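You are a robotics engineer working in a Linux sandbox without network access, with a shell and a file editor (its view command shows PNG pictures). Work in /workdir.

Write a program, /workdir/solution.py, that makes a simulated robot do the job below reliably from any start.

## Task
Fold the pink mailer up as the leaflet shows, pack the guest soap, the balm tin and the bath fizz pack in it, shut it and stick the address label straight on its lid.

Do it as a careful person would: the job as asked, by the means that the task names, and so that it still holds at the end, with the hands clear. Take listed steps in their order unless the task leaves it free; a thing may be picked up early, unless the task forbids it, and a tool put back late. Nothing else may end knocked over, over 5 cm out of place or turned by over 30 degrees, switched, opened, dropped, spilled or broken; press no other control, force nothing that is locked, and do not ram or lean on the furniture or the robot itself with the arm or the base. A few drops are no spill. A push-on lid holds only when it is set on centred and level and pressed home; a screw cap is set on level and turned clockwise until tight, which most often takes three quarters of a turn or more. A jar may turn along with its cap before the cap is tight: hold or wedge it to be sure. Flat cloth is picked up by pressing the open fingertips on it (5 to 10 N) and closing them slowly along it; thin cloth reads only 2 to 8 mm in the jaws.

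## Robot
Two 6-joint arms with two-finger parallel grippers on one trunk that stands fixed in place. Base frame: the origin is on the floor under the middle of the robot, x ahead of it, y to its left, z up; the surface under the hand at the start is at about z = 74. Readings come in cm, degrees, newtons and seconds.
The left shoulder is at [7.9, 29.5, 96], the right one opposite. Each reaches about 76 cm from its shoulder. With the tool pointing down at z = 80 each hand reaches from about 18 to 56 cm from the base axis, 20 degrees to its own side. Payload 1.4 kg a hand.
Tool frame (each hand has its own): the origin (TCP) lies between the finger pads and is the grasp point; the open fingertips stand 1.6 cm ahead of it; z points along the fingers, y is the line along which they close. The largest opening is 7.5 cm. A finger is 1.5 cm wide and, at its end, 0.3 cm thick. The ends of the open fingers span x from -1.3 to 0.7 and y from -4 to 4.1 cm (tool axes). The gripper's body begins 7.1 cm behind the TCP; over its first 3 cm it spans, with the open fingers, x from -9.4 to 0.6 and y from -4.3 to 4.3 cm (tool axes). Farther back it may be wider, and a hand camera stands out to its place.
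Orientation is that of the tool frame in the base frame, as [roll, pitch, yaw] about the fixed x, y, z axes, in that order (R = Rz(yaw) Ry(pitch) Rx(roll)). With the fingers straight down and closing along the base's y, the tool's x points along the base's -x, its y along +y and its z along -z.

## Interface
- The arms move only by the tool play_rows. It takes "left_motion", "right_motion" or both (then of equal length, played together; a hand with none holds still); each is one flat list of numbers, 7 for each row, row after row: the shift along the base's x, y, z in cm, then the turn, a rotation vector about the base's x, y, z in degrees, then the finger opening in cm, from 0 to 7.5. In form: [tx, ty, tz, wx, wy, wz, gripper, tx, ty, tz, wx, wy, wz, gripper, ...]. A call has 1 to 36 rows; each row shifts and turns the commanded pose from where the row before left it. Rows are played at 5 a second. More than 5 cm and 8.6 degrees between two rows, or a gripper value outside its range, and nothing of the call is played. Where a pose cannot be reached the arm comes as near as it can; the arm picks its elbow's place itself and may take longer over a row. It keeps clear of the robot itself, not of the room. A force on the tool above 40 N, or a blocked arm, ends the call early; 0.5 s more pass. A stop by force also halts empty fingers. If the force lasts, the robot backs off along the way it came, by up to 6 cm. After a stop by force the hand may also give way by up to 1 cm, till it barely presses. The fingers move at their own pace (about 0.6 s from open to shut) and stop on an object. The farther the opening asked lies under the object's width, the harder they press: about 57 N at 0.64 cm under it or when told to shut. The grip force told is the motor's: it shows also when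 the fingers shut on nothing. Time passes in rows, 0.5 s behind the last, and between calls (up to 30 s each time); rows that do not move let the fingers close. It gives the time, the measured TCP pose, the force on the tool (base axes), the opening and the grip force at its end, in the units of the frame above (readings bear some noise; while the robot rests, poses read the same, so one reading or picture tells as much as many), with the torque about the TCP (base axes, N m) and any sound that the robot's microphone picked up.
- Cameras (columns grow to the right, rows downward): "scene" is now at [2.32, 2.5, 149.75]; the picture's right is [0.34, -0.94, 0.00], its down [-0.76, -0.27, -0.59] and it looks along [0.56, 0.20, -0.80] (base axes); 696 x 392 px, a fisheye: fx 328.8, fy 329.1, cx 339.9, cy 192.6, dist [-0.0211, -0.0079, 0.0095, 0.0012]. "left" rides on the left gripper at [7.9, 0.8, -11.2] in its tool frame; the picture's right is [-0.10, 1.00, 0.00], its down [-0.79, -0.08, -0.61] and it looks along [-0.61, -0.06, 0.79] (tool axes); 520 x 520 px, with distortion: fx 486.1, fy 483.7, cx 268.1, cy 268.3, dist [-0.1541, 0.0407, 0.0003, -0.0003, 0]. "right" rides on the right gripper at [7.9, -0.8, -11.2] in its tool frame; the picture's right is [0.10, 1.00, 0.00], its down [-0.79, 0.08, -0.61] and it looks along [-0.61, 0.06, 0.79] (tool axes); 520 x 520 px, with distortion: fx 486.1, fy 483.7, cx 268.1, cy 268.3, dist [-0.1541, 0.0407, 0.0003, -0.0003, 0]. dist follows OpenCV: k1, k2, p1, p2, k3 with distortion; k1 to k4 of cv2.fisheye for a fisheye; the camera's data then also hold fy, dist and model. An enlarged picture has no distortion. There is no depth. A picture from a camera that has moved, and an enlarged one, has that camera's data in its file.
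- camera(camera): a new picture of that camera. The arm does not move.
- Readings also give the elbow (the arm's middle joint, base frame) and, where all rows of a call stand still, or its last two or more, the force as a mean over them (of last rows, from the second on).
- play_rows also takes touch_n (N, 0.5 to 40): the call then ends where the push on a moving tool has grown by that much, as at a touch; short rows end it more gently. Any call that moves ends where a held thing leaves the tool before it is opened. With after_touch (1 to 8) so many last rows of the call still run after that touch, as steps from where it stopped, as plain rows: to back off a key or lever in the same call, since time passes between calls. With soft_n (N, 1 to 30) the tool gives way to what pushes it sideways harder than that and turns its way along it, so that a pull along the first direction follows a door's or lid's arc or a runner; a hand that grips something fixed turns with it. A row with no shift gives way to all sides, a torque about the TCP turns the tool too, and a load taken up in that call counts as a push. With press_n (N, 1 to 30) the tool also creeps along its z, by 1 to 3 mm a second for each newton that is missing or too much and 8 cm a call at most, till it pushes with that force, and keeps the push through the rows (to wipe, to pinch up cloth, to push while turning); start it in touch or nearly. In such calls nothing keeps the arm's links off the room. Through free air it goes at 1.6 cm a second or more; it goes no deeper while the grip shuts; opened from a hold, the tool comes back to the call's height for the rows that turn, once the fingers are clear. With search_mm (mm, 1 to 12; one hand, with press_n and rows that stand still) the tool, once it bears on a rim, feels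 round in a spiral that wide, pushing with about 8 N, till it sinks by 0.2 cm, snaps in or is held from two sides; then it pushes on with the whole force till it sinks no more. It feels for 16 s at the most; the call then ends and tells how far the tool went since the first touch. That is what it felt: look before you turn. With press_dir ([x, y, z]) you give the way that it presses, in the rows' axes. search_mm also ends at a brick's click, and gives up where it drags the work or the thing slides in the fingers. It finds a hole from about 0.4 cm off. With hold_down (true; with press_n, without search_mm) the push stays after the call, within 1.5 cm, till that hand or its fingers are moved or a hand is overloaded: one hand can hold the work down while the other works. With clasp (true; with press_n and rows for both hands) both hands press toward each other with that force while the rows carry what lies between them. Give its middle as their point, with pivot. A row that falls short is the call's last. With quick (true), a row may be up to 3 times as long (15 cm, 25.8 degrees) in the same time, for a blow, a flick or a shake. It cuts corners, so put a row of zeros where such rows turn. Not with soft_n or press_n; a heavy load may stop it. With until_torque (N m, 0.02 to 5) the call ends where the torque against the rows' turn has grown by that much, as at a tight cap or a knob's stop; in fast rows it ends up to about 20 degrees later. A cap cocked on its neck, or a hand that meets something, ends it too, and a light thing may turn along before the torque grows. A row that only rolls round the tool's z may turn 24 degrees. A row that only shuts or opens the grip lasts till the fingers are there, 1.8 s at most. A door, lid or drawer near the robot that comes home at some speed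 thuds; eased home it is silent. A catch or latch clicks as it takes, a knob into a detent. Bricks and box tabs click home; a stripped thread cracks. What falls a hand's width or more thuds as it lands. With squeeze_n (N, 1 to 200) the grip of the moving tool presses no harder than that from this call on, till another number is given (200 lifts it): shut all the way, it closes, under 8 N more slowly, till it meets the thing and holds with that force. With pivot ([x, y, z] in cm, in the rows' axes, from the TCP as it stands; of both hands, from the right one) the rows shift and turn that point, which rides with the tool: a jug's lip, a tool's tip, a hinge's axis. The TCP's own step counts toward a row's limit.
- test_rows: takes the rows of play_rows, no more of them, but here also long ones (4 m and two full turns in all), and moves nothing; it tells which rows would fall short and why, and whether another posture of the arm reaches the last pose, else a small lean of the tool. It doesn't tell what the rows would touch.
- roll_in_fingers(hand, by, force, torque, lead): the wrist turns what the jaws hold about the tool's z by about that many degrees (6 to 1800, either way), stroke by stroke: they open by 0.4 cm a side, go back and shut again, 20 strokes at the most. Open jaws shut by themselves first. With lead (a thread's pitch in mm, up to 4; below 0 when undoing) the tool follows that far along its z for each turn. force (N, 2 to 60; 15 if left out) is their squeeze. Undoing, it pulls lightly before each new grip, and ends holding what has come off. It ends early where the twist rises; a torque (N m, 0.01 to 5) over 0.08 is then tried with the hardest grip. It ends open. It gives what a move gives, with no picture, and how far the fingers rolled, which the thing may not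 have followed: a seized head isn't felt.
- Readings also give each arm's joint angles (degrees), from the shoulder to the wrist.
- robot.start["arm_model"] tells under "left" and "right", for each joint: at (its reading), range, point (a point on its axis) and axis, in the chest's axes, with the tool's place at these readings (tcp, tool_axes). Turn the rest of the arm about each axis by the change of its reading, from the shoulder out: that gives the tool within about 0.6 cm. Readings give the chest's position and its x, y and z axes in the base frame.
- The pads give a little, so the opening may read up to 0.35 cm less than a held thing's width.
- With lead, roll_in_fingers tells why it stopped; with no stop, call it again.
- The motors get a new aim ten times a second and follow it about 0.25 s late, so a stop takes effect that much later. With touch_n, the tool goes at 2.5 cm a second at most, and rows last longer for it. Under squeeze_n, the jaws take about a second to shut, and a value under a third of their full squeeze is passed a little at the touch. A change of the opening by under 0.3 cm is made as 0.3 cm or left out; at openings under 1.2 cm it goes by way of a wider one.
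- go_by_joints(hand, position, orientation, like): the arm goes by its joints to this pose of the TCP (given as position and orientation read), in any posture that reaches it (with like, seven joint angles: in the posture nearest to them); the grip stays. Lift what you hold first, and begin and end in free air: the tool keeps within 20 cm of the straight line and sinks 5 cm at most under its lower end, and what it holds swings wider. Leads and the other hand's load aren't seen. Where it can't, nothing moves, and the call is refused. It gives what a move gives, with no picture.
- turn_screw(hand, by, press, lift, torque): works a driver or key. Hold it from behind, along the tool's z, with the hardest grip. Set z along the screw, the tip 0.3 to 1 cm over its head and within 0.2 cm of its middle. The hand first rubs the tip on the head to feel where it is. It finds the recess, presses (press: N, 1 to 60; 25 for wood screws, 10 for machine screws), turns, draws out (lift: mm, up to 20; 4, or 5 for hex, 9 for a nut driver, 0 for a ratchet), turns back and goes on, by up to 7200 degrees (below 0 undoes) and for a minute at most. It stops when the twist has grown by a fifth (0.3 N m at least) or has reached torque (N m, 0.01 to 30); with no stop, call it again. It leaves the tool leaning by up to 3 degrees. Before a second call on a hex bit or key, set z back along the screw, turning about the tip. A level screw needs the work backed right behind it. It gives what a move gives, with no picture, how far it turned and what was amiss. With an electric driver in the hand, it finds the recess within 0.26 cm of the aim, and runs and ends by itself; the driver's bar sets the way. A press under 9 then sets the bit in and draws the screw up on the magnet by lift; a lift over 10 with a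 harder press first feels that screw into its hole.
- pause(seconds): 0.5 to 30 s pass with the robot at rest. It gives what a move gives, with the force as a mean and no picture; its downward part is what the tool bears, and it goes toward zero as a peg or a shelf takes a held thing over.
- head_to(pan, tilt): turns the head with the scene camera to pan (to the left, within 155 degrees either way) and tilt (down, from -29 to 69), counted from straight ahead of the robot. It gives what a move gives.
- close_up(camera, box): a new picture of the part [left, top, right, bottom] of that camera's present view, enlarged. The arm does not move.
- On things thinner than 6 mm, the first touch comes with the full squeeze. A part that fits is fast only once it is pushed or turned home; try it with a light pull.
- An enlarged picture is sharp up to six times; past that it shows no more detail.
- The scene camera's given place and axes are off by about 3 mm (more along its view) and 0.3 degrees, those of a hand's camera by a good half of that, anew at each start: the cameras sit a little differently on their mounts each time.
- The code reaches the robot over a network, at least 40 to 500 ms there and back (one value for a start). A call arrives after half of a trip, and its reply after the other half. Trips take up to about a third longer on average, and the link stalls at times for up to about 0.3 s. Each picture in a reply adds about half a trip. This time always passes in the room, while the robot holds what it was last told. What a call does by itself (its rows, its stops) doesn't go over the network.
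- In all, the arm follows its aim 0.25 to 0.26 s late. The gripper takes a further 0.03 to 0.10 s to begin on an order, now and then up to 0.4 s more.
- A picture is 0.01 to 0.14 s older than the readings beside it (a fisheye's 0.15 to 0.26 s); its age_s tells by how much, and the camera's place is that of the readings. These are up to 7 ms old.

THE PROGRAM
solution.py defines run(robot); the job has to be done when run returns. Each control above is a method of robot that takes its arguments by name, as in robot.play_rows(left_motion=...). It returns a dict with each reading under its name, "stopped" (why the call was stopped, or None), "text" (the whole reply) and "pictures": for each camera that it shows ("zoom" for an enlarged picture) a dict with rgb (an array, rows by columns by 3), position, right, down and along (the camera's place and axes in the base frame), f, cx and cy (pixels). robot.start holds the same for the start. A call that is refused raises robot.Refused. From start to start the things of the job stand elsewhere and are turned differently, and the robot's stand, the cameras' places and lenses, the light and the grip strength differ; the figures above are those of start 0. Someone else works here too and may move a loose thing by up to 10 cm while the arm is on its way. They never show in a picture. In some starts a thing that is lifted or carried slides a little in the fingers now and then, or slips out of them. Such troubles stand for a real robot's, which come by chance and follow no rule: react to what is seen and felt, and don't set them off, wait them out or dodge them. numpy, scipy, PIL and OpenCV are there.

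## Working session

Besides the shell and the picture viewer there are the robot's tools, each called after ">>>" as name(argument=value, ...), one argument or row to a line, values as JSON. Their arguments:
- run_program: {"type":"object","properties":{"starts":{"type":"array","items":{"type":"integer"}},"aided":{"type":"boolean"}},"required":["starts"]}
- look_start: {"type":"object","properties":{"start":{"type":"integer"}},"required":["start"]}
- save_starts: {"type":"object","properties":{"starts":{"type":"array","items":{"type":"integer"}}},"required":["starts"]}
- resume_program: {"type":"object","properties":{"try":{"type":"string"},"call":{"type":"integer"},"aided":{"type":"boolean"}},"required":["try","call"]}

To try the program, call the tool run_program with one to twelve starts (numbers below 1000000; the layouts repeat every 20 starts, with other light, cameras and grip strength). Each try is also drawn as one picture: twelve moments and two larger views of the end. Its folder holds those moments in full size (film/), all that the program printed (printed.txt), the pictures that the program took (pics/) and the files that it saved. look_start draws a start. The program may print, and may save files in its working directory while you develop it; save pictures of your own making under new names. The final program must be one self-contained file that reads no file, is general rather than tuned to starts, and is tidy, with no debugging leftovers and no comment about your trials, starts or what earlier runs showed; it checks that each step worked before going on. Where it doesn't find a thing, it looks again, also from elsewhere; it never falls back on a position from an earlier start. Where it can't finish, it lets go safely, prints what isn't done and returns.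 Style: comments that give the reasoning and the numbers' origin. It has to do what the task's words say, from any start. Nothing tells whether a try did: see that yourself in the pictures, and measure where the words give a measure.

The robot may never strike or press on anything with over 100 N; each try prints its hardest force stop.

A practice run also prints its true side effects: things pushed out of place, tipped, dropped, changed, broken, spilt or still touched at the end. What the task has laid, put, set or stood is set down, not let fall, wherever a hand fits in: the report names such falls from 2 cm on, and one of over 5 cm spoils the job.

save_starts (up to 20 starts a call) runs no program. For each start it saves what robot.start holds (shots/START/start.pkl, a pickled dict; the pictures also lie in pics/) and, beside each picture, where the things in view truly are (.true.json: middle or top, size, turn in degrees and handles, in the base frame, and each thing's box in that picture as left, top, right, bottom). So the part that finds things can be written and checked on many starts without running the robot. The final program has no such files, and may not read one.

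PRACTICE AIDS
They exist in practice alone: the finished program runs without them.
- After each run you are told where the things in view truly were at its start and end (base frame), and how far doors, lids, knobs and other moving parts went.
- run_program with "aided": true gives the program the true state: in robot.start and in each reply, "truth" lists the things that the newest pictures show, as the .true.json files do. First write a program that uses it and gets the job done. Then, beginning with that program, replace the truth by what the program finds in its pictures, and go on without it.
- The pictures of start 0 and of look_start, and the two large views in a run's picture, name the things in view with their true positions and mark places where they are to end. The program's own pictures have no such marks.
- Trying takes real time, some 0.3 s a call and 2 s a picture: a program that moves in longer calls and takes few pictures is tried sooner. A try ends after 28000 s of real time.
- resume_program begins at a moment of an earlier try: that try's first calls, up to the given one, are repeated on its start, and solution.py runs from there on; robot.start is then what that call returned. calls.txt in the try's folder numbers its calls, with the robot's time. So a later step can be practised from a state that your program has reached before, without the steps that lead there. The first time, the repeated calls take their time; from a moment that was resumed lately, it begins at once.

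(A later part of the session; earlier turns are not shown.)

>>> run_program(
  starts=[0,3,5,8,9,17,1,15],
  aided=true,
)

```text
start 0: the program ran to its end; ended at 429 s after 208 calls; force stops 0; side effects: gift box right back ear is still touched; gift box right front ear is still touched; picture: runs/104_start0/film.png
truly, at the start (base frame, cm): pink mailer middle [34.4, -7.5, 74.1], turned -92.0 degrees; guest soap middle [44.9, 43.3, 75.9], turned -178.0 degrees; pink mailer inside top [34.8, -7.5, 74.3], turned -92.0 degrees; balm tin middle [45.1, 35.5, 75.8], turned -178.0 degrees; bath fizz pack middle [45.4, 27.7, 76.0], turned -178.0 degrees; address label middle [45.2, -35.6, 81.5], turned -78.0 degrees; pink mailer front wall middle [26.2, -7.2, 74.1], turned to 0.0 degrees (shut 90.0, open 0.0); pink mailer left inner wall middle [35.1, 9.9, 74.1], turned to 0.0 degrees (shut 90.0, open 0.0); pink mailer right front ear middle [25.9, -18.1, 74.1], turned to -0.0 degrees (shut 90.0, open 0.0); pink mailer left wall top middle [35.0, 7.0, 74.1], turned to 0.0 degrees (shut 90.0, open 0.0); pink mailer left front ear middle [26.7, 3.8, 74.1], turned to -0.0 degrees (shut 90.0, open 0.0); gift board middle [45.1, 35.5, 74.4], turned -178.0 degrees; pink mailer right outer wall middle [34.0, -19.0, 74.1], turned to -0.0 degrees (shut 90.0, open 0.0); pink mailer left outer wall middle [34.9, 4.0, 74.1], turned to -0.0 degrees (shut 90.0, open 0.0); pink mailer right wall top middle [33.9, -22.0, 74.1], turned to 0.0 degrees (shut 90.0, open 0.0); pink mailer back wall middle [42.8, -7.8, 74.1], turned to -0.0 degrees (shut 90.0, open 0.0)
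truly, at the end (base frame, cm): pink mailer middle [41.8, -0.6, 74.1], turned -92.0 degrees; pink mailer inside top [42.2, -0.6, 74.3], turned -92.0 degrees; address label middle [45.2, -35.6, 81.5], turned -78.0 degrees; pink mailer right back ear middle [44.8, -9.0, 76.8], turned to 95.2 degrees (shut 90.0, open 0.0); pink mailer right front ear middle [37.9, -9.1, 77.0], turned to 85.4 degrees (shut 90.0, open 0.0); pink mailer right outer wall middle [41.3, -12.1, 74.2], turned to 0.9 degrees (shut 90.0, open 0.0); pink mailer right wall top middle [41.2, -15.0, 74.2], turned to 0.1 degrees (shut 90.0, open 0.0); pink mailer left wall top middle [42.1, 7.9, 79.6], turned to 72.1 degrees (shut 90.0, open 0.0); pink mailer left front ear middle [38.6, 8.1, 77.0], turned to 89.5 degrees (shut 90.0, open 0.0); pink mailer right lid wing middle [47.6, -10.4, 85.1], turned to 0.0 degrees (shut 90.0, open 0.0); pink mailer back wall middle [47.5, -0.8, 76.8], turned to 87.5 degrees (shut 90.0, open 0.0); pink mailer left inner wall middle [42.1, 7.6, 77.1], turned to 106.7 degrees (shut 90.0, open 0.0); pink mailer left outer wall middle [42.1, 8.3, 76.8], turned to 89.7 degrees (shut 90.0, open 0.0); pink mailer right inner wall middle [41.1, -18.0, 74.3], turned to 0.0 degrees (shut 90.0, open 0.0); pink mailer front wall middle [35.8, -0.4, 76.7], turned to 82.9 degrees (shut 90.0, open 0.0); pink mailer left back ear middle [45.4, 7.8, 76.8], turned to 89.5 degrees (shut 90.0, open 0.0)
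truly, parts that move: pink mailer front wall turns from 90 (shut) to 0 (open) degrees: 0 at the start, 0 to 138.1 on the way, 82.9 at the end; pink mailer left inner wall turns from 90 (shut) to 0 (open) degrees: 0 at the start, -0.9 to 108.6 on the way, 106.7 at the end; pink mailer right front ear turns from 90 (shut) to 0 (open) degrees: -0 at the start, -7.2 to 170.6 on the way, 85.4 at the end; pink mailer left wall top turns from 90 (shut) to 0 (open) degrees: 0 at the start, -1.1 to 85.7 on the way, 72.1 at the end; pink mailer left front ear turns from 90 (shut) to 0 (open) degrees: -0 at the start, -7.2 to 165.3 on the way, 89.5 at the end; pink mailer right outer wall turns from 90 (shut) to 0 (open) degrees: -0 at the start, -0 to 6.8 on the way, 0.9 at the end; pink mailer left outer wall turns from 90 (shut) to 0 (open) degrees: -0 at the start, -2.1 to 90.5 on the way, 89.7 at the end; pink mailer right wall top turns from 90 (shut) to 0 (open) degrees: 0 at the start, 0 to 0.1 on the way, 0.1 at the end

start 3: the program ran to its end; ended at 609 s after 250 calls; force stops 0; side effects: gift box left back ear is still touched; picture: runs/104_start3/film.png
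truly, at the start (base frame, cm): pink mailer middle [40.4, 3.2, 74.1], turned -57.0 degrees; guest soap middle [41.5, 27.7, 75.9], turned -25.0 degrees; pink mailer inside top [40.7, 3.4, 74.3], turned -57.0 degrees; balm tin middle [44.8, 34.8, 75.8], turned -25.0 degrees; bath fizz pack middle [48.1, 41.9, 76.0], turned -25.0 degrees; address label middle [40.2, -42.4, 81.5], turned -69.0 degrees; pink mailer front wall middle [33.4, -1.4, 74.1], turned to 0.0 degrees (shut 90.0, open 0.0); pink mailer right front ear middle [39.5, -10.5, 74.1], turned to -0.0 degrees (shut 90.0, open 0.0); pink mailer left front ear middle [27.5, 7.9, 74.1], turned to -0.0 degrees (shut 90.0, open 0.0); pink mailer right outer wall middle [46.7, -6.4, 74.1], turned to -0.0 degrees (shut 90.0, open 0.0); pink mailer right wall top middle [48.3, -8.9, 74.1], turned to 0.0 degrees (shut 90.0, open 0.0); pink mailer left outer wall middle [34.0, 12.8, 74.1], turned to -0.0 degrees (shut 90.0, open 0.0); pink mailer right inner wall middle [49.9, -11.4, 74.1], turned to 0.0 degrees (shut 90.0, open 0.0); pink mailer left wall top middle [32.4, 15.3, 74.1], turned to 0.0 degrees (shut 90.0, open 0.0); pink mailer back wall middle [47.3, 7.7, 74.1], turned to -0.0 degrees (shut 90.0, open 0.0); pink mailer left inner wall middle [30.8, 17.7, 74.1], turned to 0.0 degrees (shut 90.0, open 0.0)
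truly, at the end (base frame, cm): pink mailer middle [41.4, 0.4, 74.2], turned -88.0 degrees; pink mailer inside top [41.8, 0.4, 74.3], turned -88.0 degrees; pink mailer left back ear middle [44.4, 9.1, 76.7], turned to 87.9 degrees (shut 90.0, open 0.0); pink mailer right wall top middle [41.6, -8.1, 79.6], turned to 69.9 degrees (shut 90.0, open 0.0); pink mailer left outer wall middle [41.1, 11.9, 74.2], turned to 0.8 degrees (shut 90.0, open 0.0); pink mailer left front ear middle [37.8, 8.8, 76.8], turned to 89.5 degrees (shut 90.0, open 0.0); pink mailer left wall top middle [41.0, 14.9, 74.2], turned to -0.0 degrees (shut 90.0, open 0.0); pink mailer right inner wall middle [41.6, -7.7, 77.1], turned to 107.3 degrees (shut 90.0, open 0.0); pink mailer right outer wall middle [41.6, -8.4, 76.8], turned to 89.7 degrees (shut 90.0, open 0.0); pink mailer right front ear middle [38.3, -8.2, 76.8], turned to 89.5 degrees (shut 90.0, open 0.0); pink mailer right lid wing middle [47.6, -9.0, 85.1], turned to 0.0 degrees (shut 90.0, open 0.0); pink mailer right back ear middle [44.9, -8.0, 76.7], turned to 89.5 degrees (shut 90.0, open 0.0); pink mailer left lid wing middle [47.1, 10.2, 85.1], turned to 0.0 degrees (shut 90.0, open 0.0); pink mailer left inner wall middle [40.9, 17.8, 74.3], turned to 0.0 degrees (shut 90.0, open 0.0); pink mailer back wall middle [47.1, 0.6, 76.8], turned to 88.6 degrees (shut 90.0, open 0.0); pink mailer lid middle [47.3, 0.6, 84.9], turned to -0.5 degrees (shut 90.0, open 0.0)
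truly, parts that move: pink mailer front wall turns from 90 (shut) to 0 (open) degrees: 0 at the start, 0 to 145.2 on the way, 86.2 at the end; pink mailer right front ear turns from 90 (shut) to 0 (open) degrees: -0 at the start, -25 to 169.4 on the way, 89.5 at the end; pink mailer left front ear turns from 90 (shut) to 0 (open) degrees: -0 at the start, -22.3 to 171.4 on the way, 89.5 at the end; pink mailer right outer wall turns from 90 (shut) to 0 (open) degrees: -0 at the start, -1.4 to 90.5 on the way, 89.7 at the end; pink mailer right wall top turns from 90 (shut) to 0 (open) degrees: 0 at the start, -0.7 to 98.8 on the way, 69.9 at the end; pink mailer left outer wall turns from 90 (shut) to 0 (open) degrees: -0 at the start, -0.1 to 5.8 on the way, 0.8 at the end; pink mailer right inner wall turns from 90 (shut) to 0 (open) degrees: 0 at the start, -0.6 to 109.6 on the way, 107.3 at the end; pink mailer left wall top turns from 90 (shut) to 0 (open) degrees: 0 at the start, -0.1 to 0.1 on the way, -0 at the end

start 5: the program ran to its end; ended at 654 s after 254 calls; force stops 0; side effects: gift box left back ear is still touched; picture: runs/104_start5/film.png
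truly, at the start (base frame, cm): pink mailer middle [40.2, -1.0, 74.1], turned -87.0 degrees; guest soap middle [48.1, 23.7, 75.9], turned -64.0 degrees; pink mailer inside top [40.6, -1.0, 74.3], turned -87.0 degrees; balm tin middle [55.1, 27.2, 75.8], turned -64.0 degrees; bath fizz pack middle [62.1, 30.6, 76.0], turned -64.0 degrees; pink mailer right front ear middle [32.6, -12.3, 74.1], turned to -0.0 degrees (shut 90.0, open 0.0); pink mailer front wall middle [32.0, -1.4, 74.1], turned to 0.0 degrees (shut 90.0, open 0.0); pink mailer right outer wall middle [40.7, -12.5, 74.1], turned to -0.0 degrees (shut 90.0, open 0.0); pink mailer right wall top middle [40.9, -15.5, 74.1], turned to 0.0 degrees (shut 90.0, open 0.0); pink mailer right inner wall middle [41.0, -18.4, 74.1], turned to 0.0 degrees (shut 90.0, open 0.0); pink mailer left front ear middle [31.6, 9.6, 74.1], turned to -0.0 degrees (shut 90.0, open 0.0); pink mailer right back ear middle [48.9, -11.6, 74.1], turned to 0.0 degrees (shut 90.0, open 0.0); pink mailer left outer wall middle [39.7, 10.5, 74.1], turned to -0.0 degrees (shut 90.0, open 0.0); pink mailer back wall middle [48.5, -0.7, 74.1], turned to -0.0 degrees (shut 90.0, open 0.0); pink mailer left wall top middle [39.6, 13.5, 74.1], turned to 0.0 degrees (shut 90.0, open 0.0); pink mailer left inner wall middle [39.5, 16.4, 74.1], turned to 0.0 degrees (shut 90.0, open 0.0)
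truly, at the end (base frame, cm): pink mailer middle [43.0, -12.6, 74.3], turned -63.0 degrees; pink mailer inside top [43.4, -12.4, 74.4], turned -63.0 degrees; address label middle [48.3, -43.4, 81.5], turned -80.0 degrees; pink mailer left back ear middle [44.1, -0.2, 76.8], turned to 30.1 degrees (shut 90.0, open 0.0); pink mailer left inner wall middle [36.3, 0.9, 78.3], turned to 49.5 degrees (shut 90.0, open 0.0); pink mailer left lid wing middle [50.8, 2.1, 81.6], turned to 0.0 degrees (shut 90.0, open 0.0); pink mailer left wall top middle [36.6, 0.2, 75.6], turned to 16.6 degrees (shut 90.0, open 0.0); pink mailer left outer wall middle [37.9, -2.4, 74.9], turned to 12.4 degrees (shut 90.0, open 0.0); pink mailer left front ear middle [36.1, -6.4, 77.1], turned to 86.1 degrees (shut 90.0, open 0.0); pink mailer back wall middle [49.8, -9.2, 76.0], turned to 45.1 degrees (shut 90.0, open 0.0); pink mailer lid middle [55.1, -6.6, 81.6], turned to -0.5 degrees (shut 90.0, open 0.0); pink mailer front wall middle [37.8, -15.2, 77.1], turned to 85.2 degrees (shut 90.0, open 0.0); pink mailer tuck flap middle [60.1, -4.0, 86.9], turned to -0.0 degrees (shut 90.0, open 0.0); pink mailer right back ear middle [52.0, -17.6, 77.7], turned to 89.5 degrees (shut 90.0, open 0.0); pink mailer right lid wing middle [59.5, -15.1, 81.6], turned to 0.0 degrees (shut 90.0, open 0.0); pink mailer right front ear middle [43.9, -21.8, 77.1], turned to 86.5 degrees (shut 90.0, open 0.0)
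truly, parts that move: pink mailer right front ear turns from 90 (shut) to 0 (open) degrees: -0 at the start, -20.5 to 167.5 on the way, 86.5 at the end; pink mailer front wall turns from 90 (shut) to 0 (open) degrees: 0 at the start, 0 to 143.6 on the way, 85.2 at the end; pink mailer right outer wall turns from 90 (shut) to 0 (open) degrees: -0 at the start, -0 to 7.2 on the way, 0.6 at the end; pink mailer right wall top turns from 90 (shut) to 0 (open) degrees: 0 at the start, -0.1 to 0.1 on the way, -0.1 at the end; pink mailer right inner wall turns from 90 (shut) to 0 (open) degrees: 0 at the start, 0 to 0.1 on the way, -0 at the end; pink mailer left front ear turns from 90 (shut) to 0 (open) degrees: -0 at the start, -20.5 to 167.8 on the way, 86.1 at the end; pink mailer right back ear turns from 90 (shut) to 0 (open) degrees: 0 at the start, 0 to 172 on the way, 89.5 at the end; pink mailer left outer wall turns from 90 (shut) to 0 (open) degrees: -0 at the start, -1.7 to 90.5 on the way, 12.4 at the end

start 8: the program ran to its end; ended at 506 s after 228 calls; force stops 0; side effects: gift box left back ear is still touched; picture: runs/104_start8/film.png
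truly, at the start (base frame, cm): pink mailer middle [39.9, 10.6, 74.1], turned -79.0 degrees; guest soap middle [46.0, 48.1, 75.9], turned 107.0 degrees; pink mailer inside top [40.3, 10.7, 74.3], turned -79.0 degrees; balm tin middle [38.5, 45.9, 75.8], turned 106.0 degrees; bath fizz pack middle [31.0, 43.7, 76.0], turned 107.0 degrees; address label middle [37.1, -31.7, 81.5], turned -55.0 degrees; label feeder middle [40.2, -29.5, 77.7], turned -55.0 degrees; pink mailer left inner wall middle [36.7, 27.7, 74.1], turned to 0.0 degrees (shut 90.0, open 0.0); gift board middle [38.5, 45.9, 74.4], turned 107.0 degrees; pink mailer left wall top middle [37.3, 24.9, 74.1], turned to 0.0 degrees (shut 90.0, open 0.0); pink mailer left outer wall middle [37.8, 21.9, 74.1], turned to -0.0 degrees (shut 90.0, open 0.0); pink mailer left front ear middle [29.9, 19.9, 74.1], turned to -0.0 degrees (shut 90.0, open 0.0); pink mailer left back ear middle [45.9, 22.9, 74.1], turned to 0.0 degrees (shut 90.0, open 0.0); pink mailer left lid wing middle [54.4, 23.1, 74.1], turned to 0.0 degrees (shut 90.0, open 0.0); pink mailer front wall middle [31.8, 9.1, 74.1], turned to 0.0 degrees (shut 90.0, open 0.0); pink mailer back wall middle [48.1, 12.2, 74.1], turned to -0.0 degrees (shut 90.0, open 0.0)
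truly, at the end (base frame, cm): pink mailer middle [41.6, 2.2, 77.6], turned -96.0 degrees; pink mailer inside top [42.0, 2.2, 77.5], turned -96.0 degrees; address label middle [37.1, -31.7, 81.5], turned -55.0 degrees; pink mailer left back ear middle [46.9, 9.8, 77.6], turned to 100.2 degrees (shut 90.0, open 0.0); pink mailer left outer wall middle [43.0, 13.6, 78.0], turned to 9.7 degrees (shut 90.0, open 0.0); pink mailer left front ear middle [41.5, 10.9, 81.8], turned to 87.1 degrees (shut 90.0, open 0.0); pink mailer left wall top middle [43.6, 16.5, 78.4], turned to 0.0 degrees (shut 90.0, open 0.0); pink mailer back wall middle [47.9, 1.6, 76.0], turned to 82.8 degrees (shut 90.0, open 0.0); pink mailer left lid wing middle [54.7, 10.5, 81.8], turned to 0.9 degrees (shut 90.0, open 0.0); pink mailer left inner wall middle [44.2, 19.3, 78.7], turned to -0.1 degrees (shut 90.0, open 0.0); pink mailer front wall middle [38.6, 2.6, 83.3], turned to 85.7 degrees (shut 90.0, open 0.0); pink mailer lid middle [53.7, 1.0, 81.7], turned to -0.5 degrees (shut 90.0, open 0.0); pink mailer right inner wall middle [42.5, -6.0, 79.8], turned to 101.9 degrees (shut 90.0, open 0.0); pink mailer right back ear middle [45.1, -6.7, 77.6], turned to 89.8 degrees (shut 90.0, open 0.0); pink mailer right wall top middle [44.0, -6.6, 81.8], turned to 77.1 degrees (shut 90.0, open 0.0); pink mailer right outer wall middle [42.3, -6.7, 79.7], turned to 89.6 degrees (shut 90.0, open 0.0)
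truly, parts that move: pink mailer left inner wall turns from 90 (shut) to 0 (open) degrees: 0 at the start, -0.1 to 0.1 on the way, -0.1 at the end; pink mailer left wall top turns from 90 (shut) to 0 (open) degrees: 0 at the start, -0.2 to 0 on the way, 0 at the end; pink mailer left outer wall turns from 90 (shut) to 0 (open) degrees: -0 at the start, -0 to 9.7 on the way, 9.7 at the end; pink mailer left front ear turns from 90 (shut) to 0 (open) degrees: -0 at the start, -22.2 to 170.5 on the way, 87.1 at the end; pink mailer left back ear turns from 90 (shut) to 0 (open) degrees: 0 at the start, 0 to 172 on the way, 100.2 at the end; pink mailer left lid wing turns from 90 (shut) to 0 (open) degrees: 0 at the start, 0 to 0.9 on the way, 0.9 at the end; pink mailer front wall turns from 90 (shut) to 0 (open) degrees: 0 at the start, 0 to 145 on the way, 85.7 at the end; pink mailer back wall turns from 90 (shut) to 0 (open) degrees: -0 at the start, -0 to 89.1 on the way, 82.8 at the end

start 9: the program ran to its end; ended at 508 s after 205 calls; force stops 0; side effects: gift box right side is still touched; gift box right inner is still touched; picture: runs/104_start9/film.png
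truly, at the start (base frame, cm): pink mailer middle [37.9, -1.9, 74.1], turned -98.0 degrees; guest soap middle [55.3, 22.2, 75.9], turned 57.0 degrees; pink mailer inside top [38.3, -2.0, 74.3], turned -98.0 degrees; balm tin middle [48.8, 26.4, 75.8], turned 57.0 degrees; bath fizz pack middle [42.2, 30.6, 76.0], turned 57.0 degrees; address label middle [35.3, -47.5, 81.5], turned -62.0 degrees; pink mailer right front ear middle [28.3, -11.7, 74.1], turned to -0.0 degrees (shut 90.0, open 0.0); pink mailer right outer wall middle [36.3, -13.3, 74.1], turned to -0.0 degrees (shut 90.0, open 0.0); pink mailer right wall top middle [35.9, -16.3, 74.1], turned to 0.0 degrees (shut 90.0, open 0.0); pink mailer right inner wall middle [35.5, -19.2, 74.1], turned to 0.0 degrees (shut 90.0, open 0.0); pink mailer front wall middle [29.7, -0.8, 74.1], turned to 0.0 degrees (shut 90.0, open 0.0); pink mailer right back ear middle [44.5, -13.9, 74.1], turned to 0.0 degrees (shut 90.0, open 0.0); pink mailer back wall middle [46.1, -3.1, 74.1], turned to -0.0 degrees (shut 90.0, open 0.0); pink mailer right lid wing middle [53.0, -13.7, 74.1], turned to 0.0 degrees (shut 90.0, open 0.0); pink mailer left front ear middle [31.3, 10.1, 74.1], turned to -0.0 degrees (shut 90.0, open 0.0); pink mailer left outer wall middle [39.5, 9.5, 74.1], turned to -0.0 degrees (shut 90.0, open 0.0)
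truly, at the end (base frame, cm): pink mailer middle [26.6, -33.4, 88.2], turned -169.0 degrees; guest soap middle [55.3, 22.2, 75.9], turned 57.0 degrees; balm tin middle [48.8, 26.4, 75.8], turned 57.0 degrees; address label middle [35.3, -47.5, 81.5], turned -62.0 degrees; pink mailer right front ear middle [19.9, -36.3, 94.6], turned to 87.0 degrees (shut 90.0, open 0.0); pink mailer right lid wing middle [19.0, -47.5, 87.7], turned to 0.0 degrees (shut 90.0, open 0.0); pink mailer front wall middle [28.5, -33.7, 94.4], turned to 83.3 degrees (shut 90.0, open 0.0); pink mailer right back ear middle [18.6, -38.7, 88.2], turned to 88.7 degrees (shut 90.0, open 0.0); pink mailer lid middle [28.1, -45.6, 85.0], turned to 0.3 degrees (shut 90.0, open 0.0); pink mailer right outer wall middle [15.8, -35.5, 91.4], turned to 1.4 degrees (shut 90.0, open 0.0); pink mailer tuck flap middle [29.9, -53.0, 86.5], turned to 0.0 degrees (shut 90.0, open 0.0); pink mailer right wall top middle [13.0, -36.1, 92.2], turned to 1.4 degrees (shut 90.0, open 0.0); pink mailer back wall middle [26.2, -37.9, 83.5], turned to 83.1 degrees (shut 90.0, open 0.0); pink mailer right inner wall middle [10.3, -36.8, 93.0], turned to 1.5 degrees (shut 90.0, open 0.0); pink mailer left wall top middle [36.1, -36.7, 87.5], turned to 80.2 degrees (shut 90.0, open 0.0); pink mailer left front ear middle [36.1, -33.2, 89.9], turned to 89.6 degrees (shut 90.0, open 0.0)
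truly, parts that move: pink mailer right front ear turns from 90 (shut) to 0 (open) degrees: -0 at the start, -18 to 169.9 on the way, 87 at the end; pink mailer right outer wall turns from 90 (shut) to 0 (open) degrees: -0 at the start, -0 to 7 on the way, 1.4 at the end; pink mailer right wall top turns from 90 (shut) to 0 (open) degrees: 0 at the start, 0 to 1.4 on the way, 1.4 at the end; pink mailer right inner wall turns from 90 (shut) to 0 (open) degrees: 0 at the start, 0 to 1.5 on the way, 1.5 at the end; pink mailer front wall turns from 90 (shut) to 0 (open) degrees: 0 at the start, 0 to 142.7 on the way, 83.3 at the end; pink mailer right back ear turns from 90 (shut) to 0 (open) degrees: 0 at the start, 0 to 170.5 on the way, 88.7 at the end; pink mailer back wall turns from 90 (shut) to 0 (open) degrees: -0 at the start, -0 to 89.2 on the way, 83.1 at the end; pink mailer right lid wing turns from 90 (shut) to 0 (open) degrees: 0 at the start, 0 to 0 on the way, 0 at the end

start 17: the program ran to its end; ended at 423 s after 196 calls; force stops 0; side effects: none; picture: runs/104_start17/film.png
truly, at the start (base frame, cm): pink mailer middle [35.4, -3.0, 74.1], turned -102.0 degrees; guest soap middle [37.2, 29.3, 75.9], turned -81.0 degrees; pink mailer inside top [35.8, -3.1, 74.3], turned -102.0 degrees; balm tin middle [44.9, 30.6, 75.8], turned -81.0 degrees; bath fizz pack middle [52.6, 31.8, 76.0], turned -81.0 degrees; address label middle [41.2, -44.3, 81.5], turned -120.0 degrees; pink mailer right front ear middle [25.2, -12.1, 74.1], turned to -0.0 degrees (shut 90.0, open 0.0); pink mailer front wall middle [27.4, -1.3, 74.1], turned to 0.0 degrees (shut 90.0, open 0.0); pink mailer right outer wall middle [33.1, -14.3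, 74.1], turned to -0.0 degrees (shut 90.0, open 0.0); pink mailer right wall top middle [32.5, -17.2, 74.1], turned to 0.0 degrees (shut 90.0, open 0.0); pink mailer left inner wall middle [39.0, 14.0, 74.1], turned to 0.0 degrees (shut 90.0, open 0.0); pink mailer right inner wall middle [31.9, -20.1, 74.1], turned to 0.0 degrees (shut 90.0, open 0.0); gift board middle [44.9, 30.6, 74.4], turned -81.0 degrees; pink mailer left wall top middle [38.4, 11.1, 74.1], turned to 0.0 degrees (shut 90.0, open 0.0); pink mailer left front ear middle [29.7, 9.4, 74.1], turned to -0.0 degrees (shut 90.0, open 0.0); pink mailer left outer wall middle [37.8, 8.2, 74.1], turned to -0.0 degrees (shut 90.0, open 0.0)
truly, at the end (base frame, cm): pink mailer middle [26.4, 34.1, 81.6], turned -46.0 degrees; address label middle [41.2, -44.3, 81.5], turned -120.0 degrees; pink mailer front wall middle [27.4, 36.5, 87.3], turned to 88.0 degrees (shut 90.0, open 0.0); pink mailer left front ear middle [21.9, 42.4, 83.4], turned to 86.8 degrees (shut 90.0, open 0.0); pink mailer left outer wall middle [18.6, 42.3, 79.6], turned to 1.0 degrees (shut 90.0, open 0.0); pink mailer left wall top middle [16.6, 44.5, 79.1], turned to -0.0 degrees (shut 90.0, open 0.0); pink mailer right front ear middle [33.6, 30.2, 86.4], turned to 89.5 degrees (shut 90.0, open 0.0); pink mailer left back ear middle [23.0, 41.7, 77.0], turned to 88.8 degrees (shut 90.0, open 0.0); pink mailer left inner wall middle [14.7, 46.6, 78.6], turned to 0.1 degrees (shut 90.0, open 0.0); pink mailer right wall top middle [36.1, 31.8, 83.3], turned to 81.0 degrees (shut 90.0, open 0.0); pink mailer right inner wall middle [34.0, 30.3, 83.1], turned to 98.1 degrees (shut 90.0, open 0.0); pink mailer right outer wall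 middle [34.4, 29.7, 83.2], turned to 89.5 degrees (shut 90.0, open 0.0); pink mailer left lid wing middle [28.6, 48.0, 74.5], turned to 1.3 degrees (shut 90.0, open 0.0); pink mailer lid middle [35.1, 41.1, 76.1], turned to 0.2 degrees (shut 90.0, open 0.0); pink mailer back wall middle [29.2, 35.5, 76.0], turned to 87.9 degrees (shut 90.0, open 0.0); pink mailer right back ear middle [34.6, 29.6, 79.9], turned to 89.5 degrees (shut 90.0, open 0.0)
truly, parts that move: pink mailer right front ear turns from 90 (shut) to 0 (open) degrees: -0 at the start, -9.2 to 171.7 on the way, 89.5 at the end; pink mailer front wall turns from 90 (shut) to 0 (open) degrees: 0 at the start, 0 to 139.1 on the way, 88 at the end; pink mailer right outer wall turns from 90 (shut) to 0 (open) degrees: -0 at the start, -1.4 to 90.5 on the way, 89.5 at the end; pink mailer right wall top turns from 90 (shut) to 0 (open) degrees: 0 at the start, -0.7 to 91.1 on the way, 81 at the end; pink mailer left inner wall turns from 90 (shut) to 0 (open) degrees: 0 at the start, 0 to 0.1 on the way, 0.1 at the end; pink mailer right inner wall turns from 90 (shut) to 0 (open) degrees: 0 at the start, -0.5 to 98.1 on the way, 98.1 at the end; pink mailer left wall top turns from 90 (shut) to 0 (open) degrees: 0 at the start, 0 to 0.1 on the way, -0 at the end; pink mailer left front ear turns from 90 (shut) to 0 (open) degrees: -0 at the start, -9.2 to 171.1 on the way, 86.8 at the end

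start 1: the program ran to its end; ended at 501 s after 208 calls; force stops 0; side effects: none; picture: runs/104_start1/film.png
truly, at the start (base frame, cm): pink mailer middle [42.6, -5.9, 74.1], turned -102.0 degrees; guest soap middle [55.0, 27.5, 75.9], turned -25.0 degrees; pink mailer inside top [43.0, -6.0, 74.3], turned -102.0 degrees; balm tin middle [58.3, 34.6, 75.8], turned -25.0 degrees; bath fizz pack middle [61.6, 41.7, 76.0], turned -25.0 degrees; address label middle [46.0, -42.4, 81.5], turned -53.0 degrees; pink mailer right front ear middle [32.4, -15.0, 74.1], turned to -0.0 degrees (shut 90.0, open 0.0); pink mailer front wall middle [34.5, -4.2, 74.1], turned to 0.0 degrees (shut 90.0, open 0.0); pink mailer right outer wall middle [40.3, -17.1, 74.1], turned to -0.0 degrees (shut 90.0, open 0.0); pink mailer right wall top middle [39.7, -20.1, 74.1], turned to 0.0 degrees (shut 90.0, open 0.0); pink mailer right inner wall middle [39.1, -22.9, 74.1], turned to 0.0 degrees (shut 90.0, open 0.0); pink mailer right back ear middle [48.4, -18.3, 74.1], turned to 0.0 degrees (shut 90.0, open 0.0); pink mailer left front ear middle [36.9, 6.5, 74.1], turned to -0.0 degrees (shut 90.0, open 0.0); pink mailer back wall middle [50.8, -7.6, 74.1], turned to -0.0 degrees (shut 90.0, open 0.0); pink mailer left outer wall middle [45.0, 5.4, 74.1], turned to -0.0 degrees (shut 90.0, open 0.0); pink mailer left wall top middle [45.6, 8.3, 74.1], turned to 0.0 degrees (shut 90.0, open 0.0)
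truly, at the end (base frame, cm): pink mailer middle [38.0, 1.2, 79.8], turned -76.0 degrees; guest soap middle [55.0, 27.5, 75.9], turned -25.0 degrees; pink mailer inside top [38.2, 1.2, 79.4], turned -76.0 degrees; address label middle [46.0, -42.4, 81.5], turned -53.0 degrees; label feeder middle [49.1, -40.1, 77.7], turned -53.0 degrees; pink mailer left inner wall middle [33.9, 18.1, 79.8], turned to 0.1 degrees (shut 90.0, open 0.0); pink mailer left wall top middle [34.5, 15.2, 79.8], turned to -0.1 degrees (shut 90.0, open 0.0); pink mailer left outer wall middle [35.2, 12.3, 79.8], turned to 0.8 degrees (shut 90.0, open 0.0); pink mailer left front ear middle [38.1, 10.0, 83.4], turned to 88.0 degrees (shut 90.0, open 0.0); gift board middle [58.3, 34.6, 74.4], turned -25.0 degrees; pink mailer left back ear middle [39.1, 10.1, 76.6], turned to 91.8 degrees (shut 90.0, open 0.0); pink mailer right front ear middle [42.2, -6.6, 83.4], turned to 89.5 degrees (shut 90.0, open 0.0)
truly, parts that move: pink mailer right front ear turns from 90 (shut) to 0 (open) degrees: -0 at the start, -27.9 to 171.6 on the way, 89.5 at the end; pink mailer front wall turns from 90 (shut) to 0 (open) degrees: 0 at the start, 0 to 146.7 on the way, 86 at the end; pink mailer right outer wall turns from 90 (shut) to 0 (open) degrees: -0 at the start, -1.2 to 90.5 on the way, 89.6 at the end; pink mailer right wall top turns from 90 (shut) to 0 (open) degrees: 0 at the start, -0.5 to 97.4 on the way, 79 at the end; pink mailer right inner wall turns from 90 (shut) to 0 (open) degrees: 0 at the start, -0.3 to 101.5 on the way, 100.1 at the end; pink mailer right back ear turns from 90 (shut) to 0 (open) degrees: 0 at the start, 0 to 172 on the way, 89.5 at the end; pink mailer left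 front ear turns from 90 (shut) to 0 (open) degrees: -0 at the start, -27.9 to 171.9 on the way, 88 at the end; pink mailer back wall turns from 90 (shut) to 0 (open) degrees: -0 at the start, -0 to 86.1 on the way, 82.9 at the end

start 15: the program ran to its end; ended at 482 s after 213 calls; force stops 0; side effects: gift box left back ear is still touched; picture: runs/104_start15/film.png
truly, at the start (base frame, cm): pink mailer middle [36.5, 9.5, 74.1], turned -104.0 degrees; guest soap middle [56.3, 47.4, 75.9], turned 117.0 degrees; pink mailer inside top [36.9, 9.4, 74.3], turned -104.0 degrees; balm tin middle [49.3, 43.9, 75.8], turned 117.0 degrees; bath fizz pack middle [42.3, 40.4, 76.0], turned 117.0 degrees; address label middle [48.4, -28.3, 81.5], turned -63.0 degrees; label feeder middle [51.8, -26.6, 77.7], turned -63.0 degrees; pink mailer right inner wall middle [32.2, -7.3, 74.1], turned to 0.0 degrees (shut 90.0, open 0.0); pink mailer right wall top middle [32.9, -4.5, 74.1], turned to 0.0 degrees (shut 90.0, open 0.0); gift board middle [49.3, 43.9, 74.4], turned 117.0 degrees; pink mailer right outer wall middle [33.7, -1.6, 74.1], turned to -0.0 degrees (shut 90.0, open 0.0); pink mailer right back ear middle [41.7, -3.1, 74.1], turned to 0.0 degrees (shut 90.0, open 0.0); pink mailer right front ear middle [25.9, 0.9, 74.1], turned to -0.0 degrees (shut 90.0, open 0.0); pink mailer right lid wing middle [50.2, -3.9, 74.1], turned to 0.0 degrees (shut 90.0, open 0.0)
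truly, at the end (base frame, cm): pink mailer middle [41.2, 0.3, 74.2], turned -90.0 degrees; pink mailer inside top [41.6, 0.3, 74.4], turned -90.0 degrees; pink mailer left back ear middle [47.0, 8.7, 77.9], turned to 90.2 degrees (shut 90.0, open 0.0); pink mailer left outer wall middle [41.3, 11.8, 74.4], turned to 0.8 degrees (shut 90.0, open 0.0); pink mailer left front ear middle [37.9, 8.9, 77.0], turned to 87.3 degrees (shut 90.0, open 0.0); pink mailer left lid wing middle [54.7, 9.8, 82.0], turned to 0.0 degrees (shut 90.0, open 0.0); pink mailer left wall top middle [41.3, 14.8, 74.5], turned to 0.0 degrees (shut 90.0, open 0.0); pink mailer back wall middle [48.7, 0.2, 76.1], turned to 44.8 degrees (shut 90.0, open 0.0); pink mailer left inner wall middle [41.3, 17.7, 74.5], turned to -0.0 degrees (shut 90.0, open 0.0); pink mailer lid middle [54.6, 0.1, 81.8], turned to -0.7 degrees (shut 90.0, open 0.0); pink mailer front wall middle [35.3, 0.3, 76.8], turned to 85.4 degrees (shut 90.0, open 0.0); pink mailer right back ear middle [46.8, -8.3, 77.7], turned to 89.3 degrees (shut 90.0, open 0.0); pink mailer tuck flap middle [60.1, 0.1, 87.2], turned to -0.0 degrees (shut 90.0, open 0.0); pink mailer right inner wall middle [41.1, -9.6, 80.3], turned to 41.6 degrees (shut 90.0, open 0.0); pink mailer right front ear middle [37.8, -8.3, 76.9], turned to 87.1 degrees (shut 90.0, open 0.0); pink mailer right outer wall middle [41.1, -10.2, 76.2], turned to 50.3 degrees (shut 90.0, open 0.0)
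truly, parts that move: pink mailer right inner wall turns from 90 (shut) to 0 (open) degrees: 0 at the start, -0.4 to 69.3 on the way, 41.6 at the end; pink mailer right wall top turns from 90 (shut) to 0 (open) degrees: 0 at the start, -0.5 to 98.3 on the way, 54.2 at the end; pink mailer right outer wall turns from 90 (shut) to 0 (open) degrees: -0 at the start, -1.2 to 90.5 on the way, 50.3 at the end; pink mailer right back ear turns from 90 (shut) to 0 (open) degrees: 0 at the start, 0 to 172 on the way, 89.3 at the end; pink mailer right front ear turns from 90 (shut) to 0 (open) degrees: -0 at the start, -21.9 to 169.9 on the way, 87.1 at the end; pink mailer right lid wing turns from 90 (shut) to 0 (open) degrees: 0 at the start, 0 to 0 on the way, 0 at the end; pink mailer left front ear turns from 90 (shut) to 0 (open) degrees: -0 at the start, -21.9 to 170.7 on the way, 87.3 at the end; pink mailer left inner wall turns from 90 (shut) to 0 (open) degrees: 0 at the start, 0 to 0.1 on the way, -0 at the end
```

```bash
cd /workdir; ./S 103 | cut -c1-240
```

```text
(no output)
```

```bash
cd /workdir && ./S 104 | head -300
```

```text
#### 104_start0 <calibrate 33> <survey 42> 
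  best back_ears 1.1 (34.915415199175776, -7.41579873690672, -2, None) {}
  best back_ears 1.1 (34.915415199175776, -7.41579873690672, -2, None) {}
 <back_ears 84 LBe90 RBe89> 
  best front 1.0 (38.0, 0.0, 0, 'right') {'clutter': 0.5}
 <front 173 B31 F75 LFe85 RFe87> 
  !! 201 ['left hand out of reach, approached as far as the arm can: row 11 (row 11: the arm would meet the other arm; short by 0.8 cm and 6.0 degrees)']
  roll the side walls: a move ended early: the arm would meet the other arm
  !! 204 ['left hand out of reach, approached as far as the arm can: row 4 (row 4: the arm would meet the other arm; short by 1.1 cm and 1.0 degrees)']
  <run_path>.Failed: a move ended early: the arm would meet the other arm

#### 104_start1 <calibrate 33> <survey 43> <back_ears 104 LBe94 RBe92> 
  SEE 120 [-0.1 -0.  -0.2] back:37>32
 <front 171 B31 F75 LBe87 LFe90 RFe89> 
  roll the side walls: the side wall is not in the fingers
  far = Job.look(self, *loose) <run_path>.Failed: the mailer is not to be seen

#### 104_start15 <calibrate 33> <survey 42> <back_ears 102 LBe90 RBe89> <front 184 B40 F77 LBe85 LFe87 RFe87> 
  roll the side walls: the side wall is not in the fingers
  <run_path>.Failed: the left hand cannot reach [46.6  8.7 85.8] [-25.  67.  29.  88.  -1. -25.]

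#### 104_start17 <calibrate 33> <survey 42> <back_ears 93 LBe89 RBe88> <front 161 B34 F73 LFe88 RFe88> 
  roll the side walls: the side wall is not in the fingers
  far = Job.look(self, *loose) <run_path>.Failed: the mailer is not to be seen

#### 104_start3 <calibrate 33> <survey 43> <back_ears 121 LBe90 RBe89> <front 187 B33 F76 LFe90 RFe88> 
  roll the side walls: the side wall is not in the fingers
  SEE 218 [ 0.  -0.1 -0.2] right top:56>40 right inner:40>62
  !! 243 ['right hand out of reach, approached as far as the arm can: row 6 (row 6: the arm would meet the other arm; short by 0.8 cm and 1.0 degrees)']
  roll the side walls: a move ended early: the arm would meet the other arm
  !! 246 ['right hand out of reach, approached as far as the arm can: row 5 (row 5: the arm would meet the other arm; short by 2.0 cm and 0.0 degrees)']
  <run_path>.Failed: a move ended early: the arm would meet the other arm

#### 104_start5 <calibrate 33> <survey 42> 
  best back_ears 1.0 (32.0, -2.0, 0, None) {'trunk': 0.2}
 <back_ears 111 LBe91 RBe90> 
  best front 1.3 (38.0, -4.0, 0, 'right') {'board': 0.1}
  best front 1.3 (38.0, -4.0, 0, 'right') {'board': 0.1}
  SEE 127 [-0.1 -0.   0.3] back:37>31
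  best front 0.9 (38.275954476381784, -3.5330886100709886, -1, 'right') {'board': 0.7}
  best front 0.9 (38.275954476381784, -3.5330886100709886, -1, 'left') {'board': 0.7}
 <front 178 B32 F75 LFe87 RFe87> 
  best walls 1.0 (41.0, -2.0, 0, 'right') {'board': 0.1}
  roll the side walls: the side wall is not in the fingers
  SEE 212 [-0.2 -0.1  0.8] left top:56>48
  SEE 214 [-0.2 -0.1  0.6] left inner:44>61
  SEE 219 [ 0.4  0.8 -0.2] left inner:89>61 left top:3>48 back:45>58 left outer:-0>50 left back ear:72>90
  SEE 221 [ 0.6  1.  -0.2] left inner:89>61 left top:-2>48 left outer:-0>50 left back ear:72>90
  roll the side walls: the side wall is not in the fingers
  SEE 241 [-0.1 -0.   0.8] left inner:50>61
  SEE 243 [-0.1 -0.   0.8] left back ear:72>90
  roll the side walls: the left back ear is not in the fingers
  SEE 250 [-0.1 -0.1  0.6] left back ear:68>90
  roll the side walls: the left back ear is not in the fingers
  <run_path>.Failed: the left hand cannot reach [43.9  1.2 86.1] [-34.  66.  29.  85.   1. -41.]

#### 104_start8 <calibrate 33> <survey 42> 
  best back_ears 1.1 (34.0, 2.0, 0, None) {}
  best back_ears 1.7 (((0, 14.5), (0, -14.5)), 115) {'clutter': 1.7}
 <back_ears 102 LBe89 RBe87> 
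  best front 1.0 (38.0, 2.0, 0, 'right') {'feeder': 0.1}
  best front 1.0 (38.0, 2.0, 0, 'right') {'feeder': 0.1}
  best front 1.0 (38.0, 2.0, 0, 'right') {'feeder': 0.1}
  best front 1.0 (38.0, 2.0, 0, 'right') {'feeder': 0.1}
 <front 168 B34 F76 LFe89 RFe87> 
  best walls 1.8 (41.0, 8.0, 0, 'left') {}
  roll the side walls: the side wall is not in the fingers
  SEE 200 [-0.3 -0.1  0.5] left outer:1>6
  SEE 209 [-0.1 -0.   1.7] left back ear:105>88
  route right 14.0 -0.2
  !! 221 ['right hand out of reach, approached as far as the arm can: row 16 (row 16: the arm would meet the other arm; short by 1.9 cm and 4.0 degrees)']
  roll the side walls: a move ended early: the arm would meet the other arm
  <run_path>.Failed: the left hand cannot reach [46.   9.8 85.1] [-26.  68.  30.  89.   5. -28.]

#### 104_start9 <calibrate 33> <survey 42> 
  best back_ears 1.4 (((0, 14.5), (0, -14.5)), 115) {'clutter': 1.4}
 <back_ears 102 LBe92 RBe89> <front 170 B32 F76 LFe90 RFe88> 
  roll the side walls: the side wall is not in the fingers
  far = Job.look(self, *loose) <run_path>.Failed: the mailer is not to be seen
```

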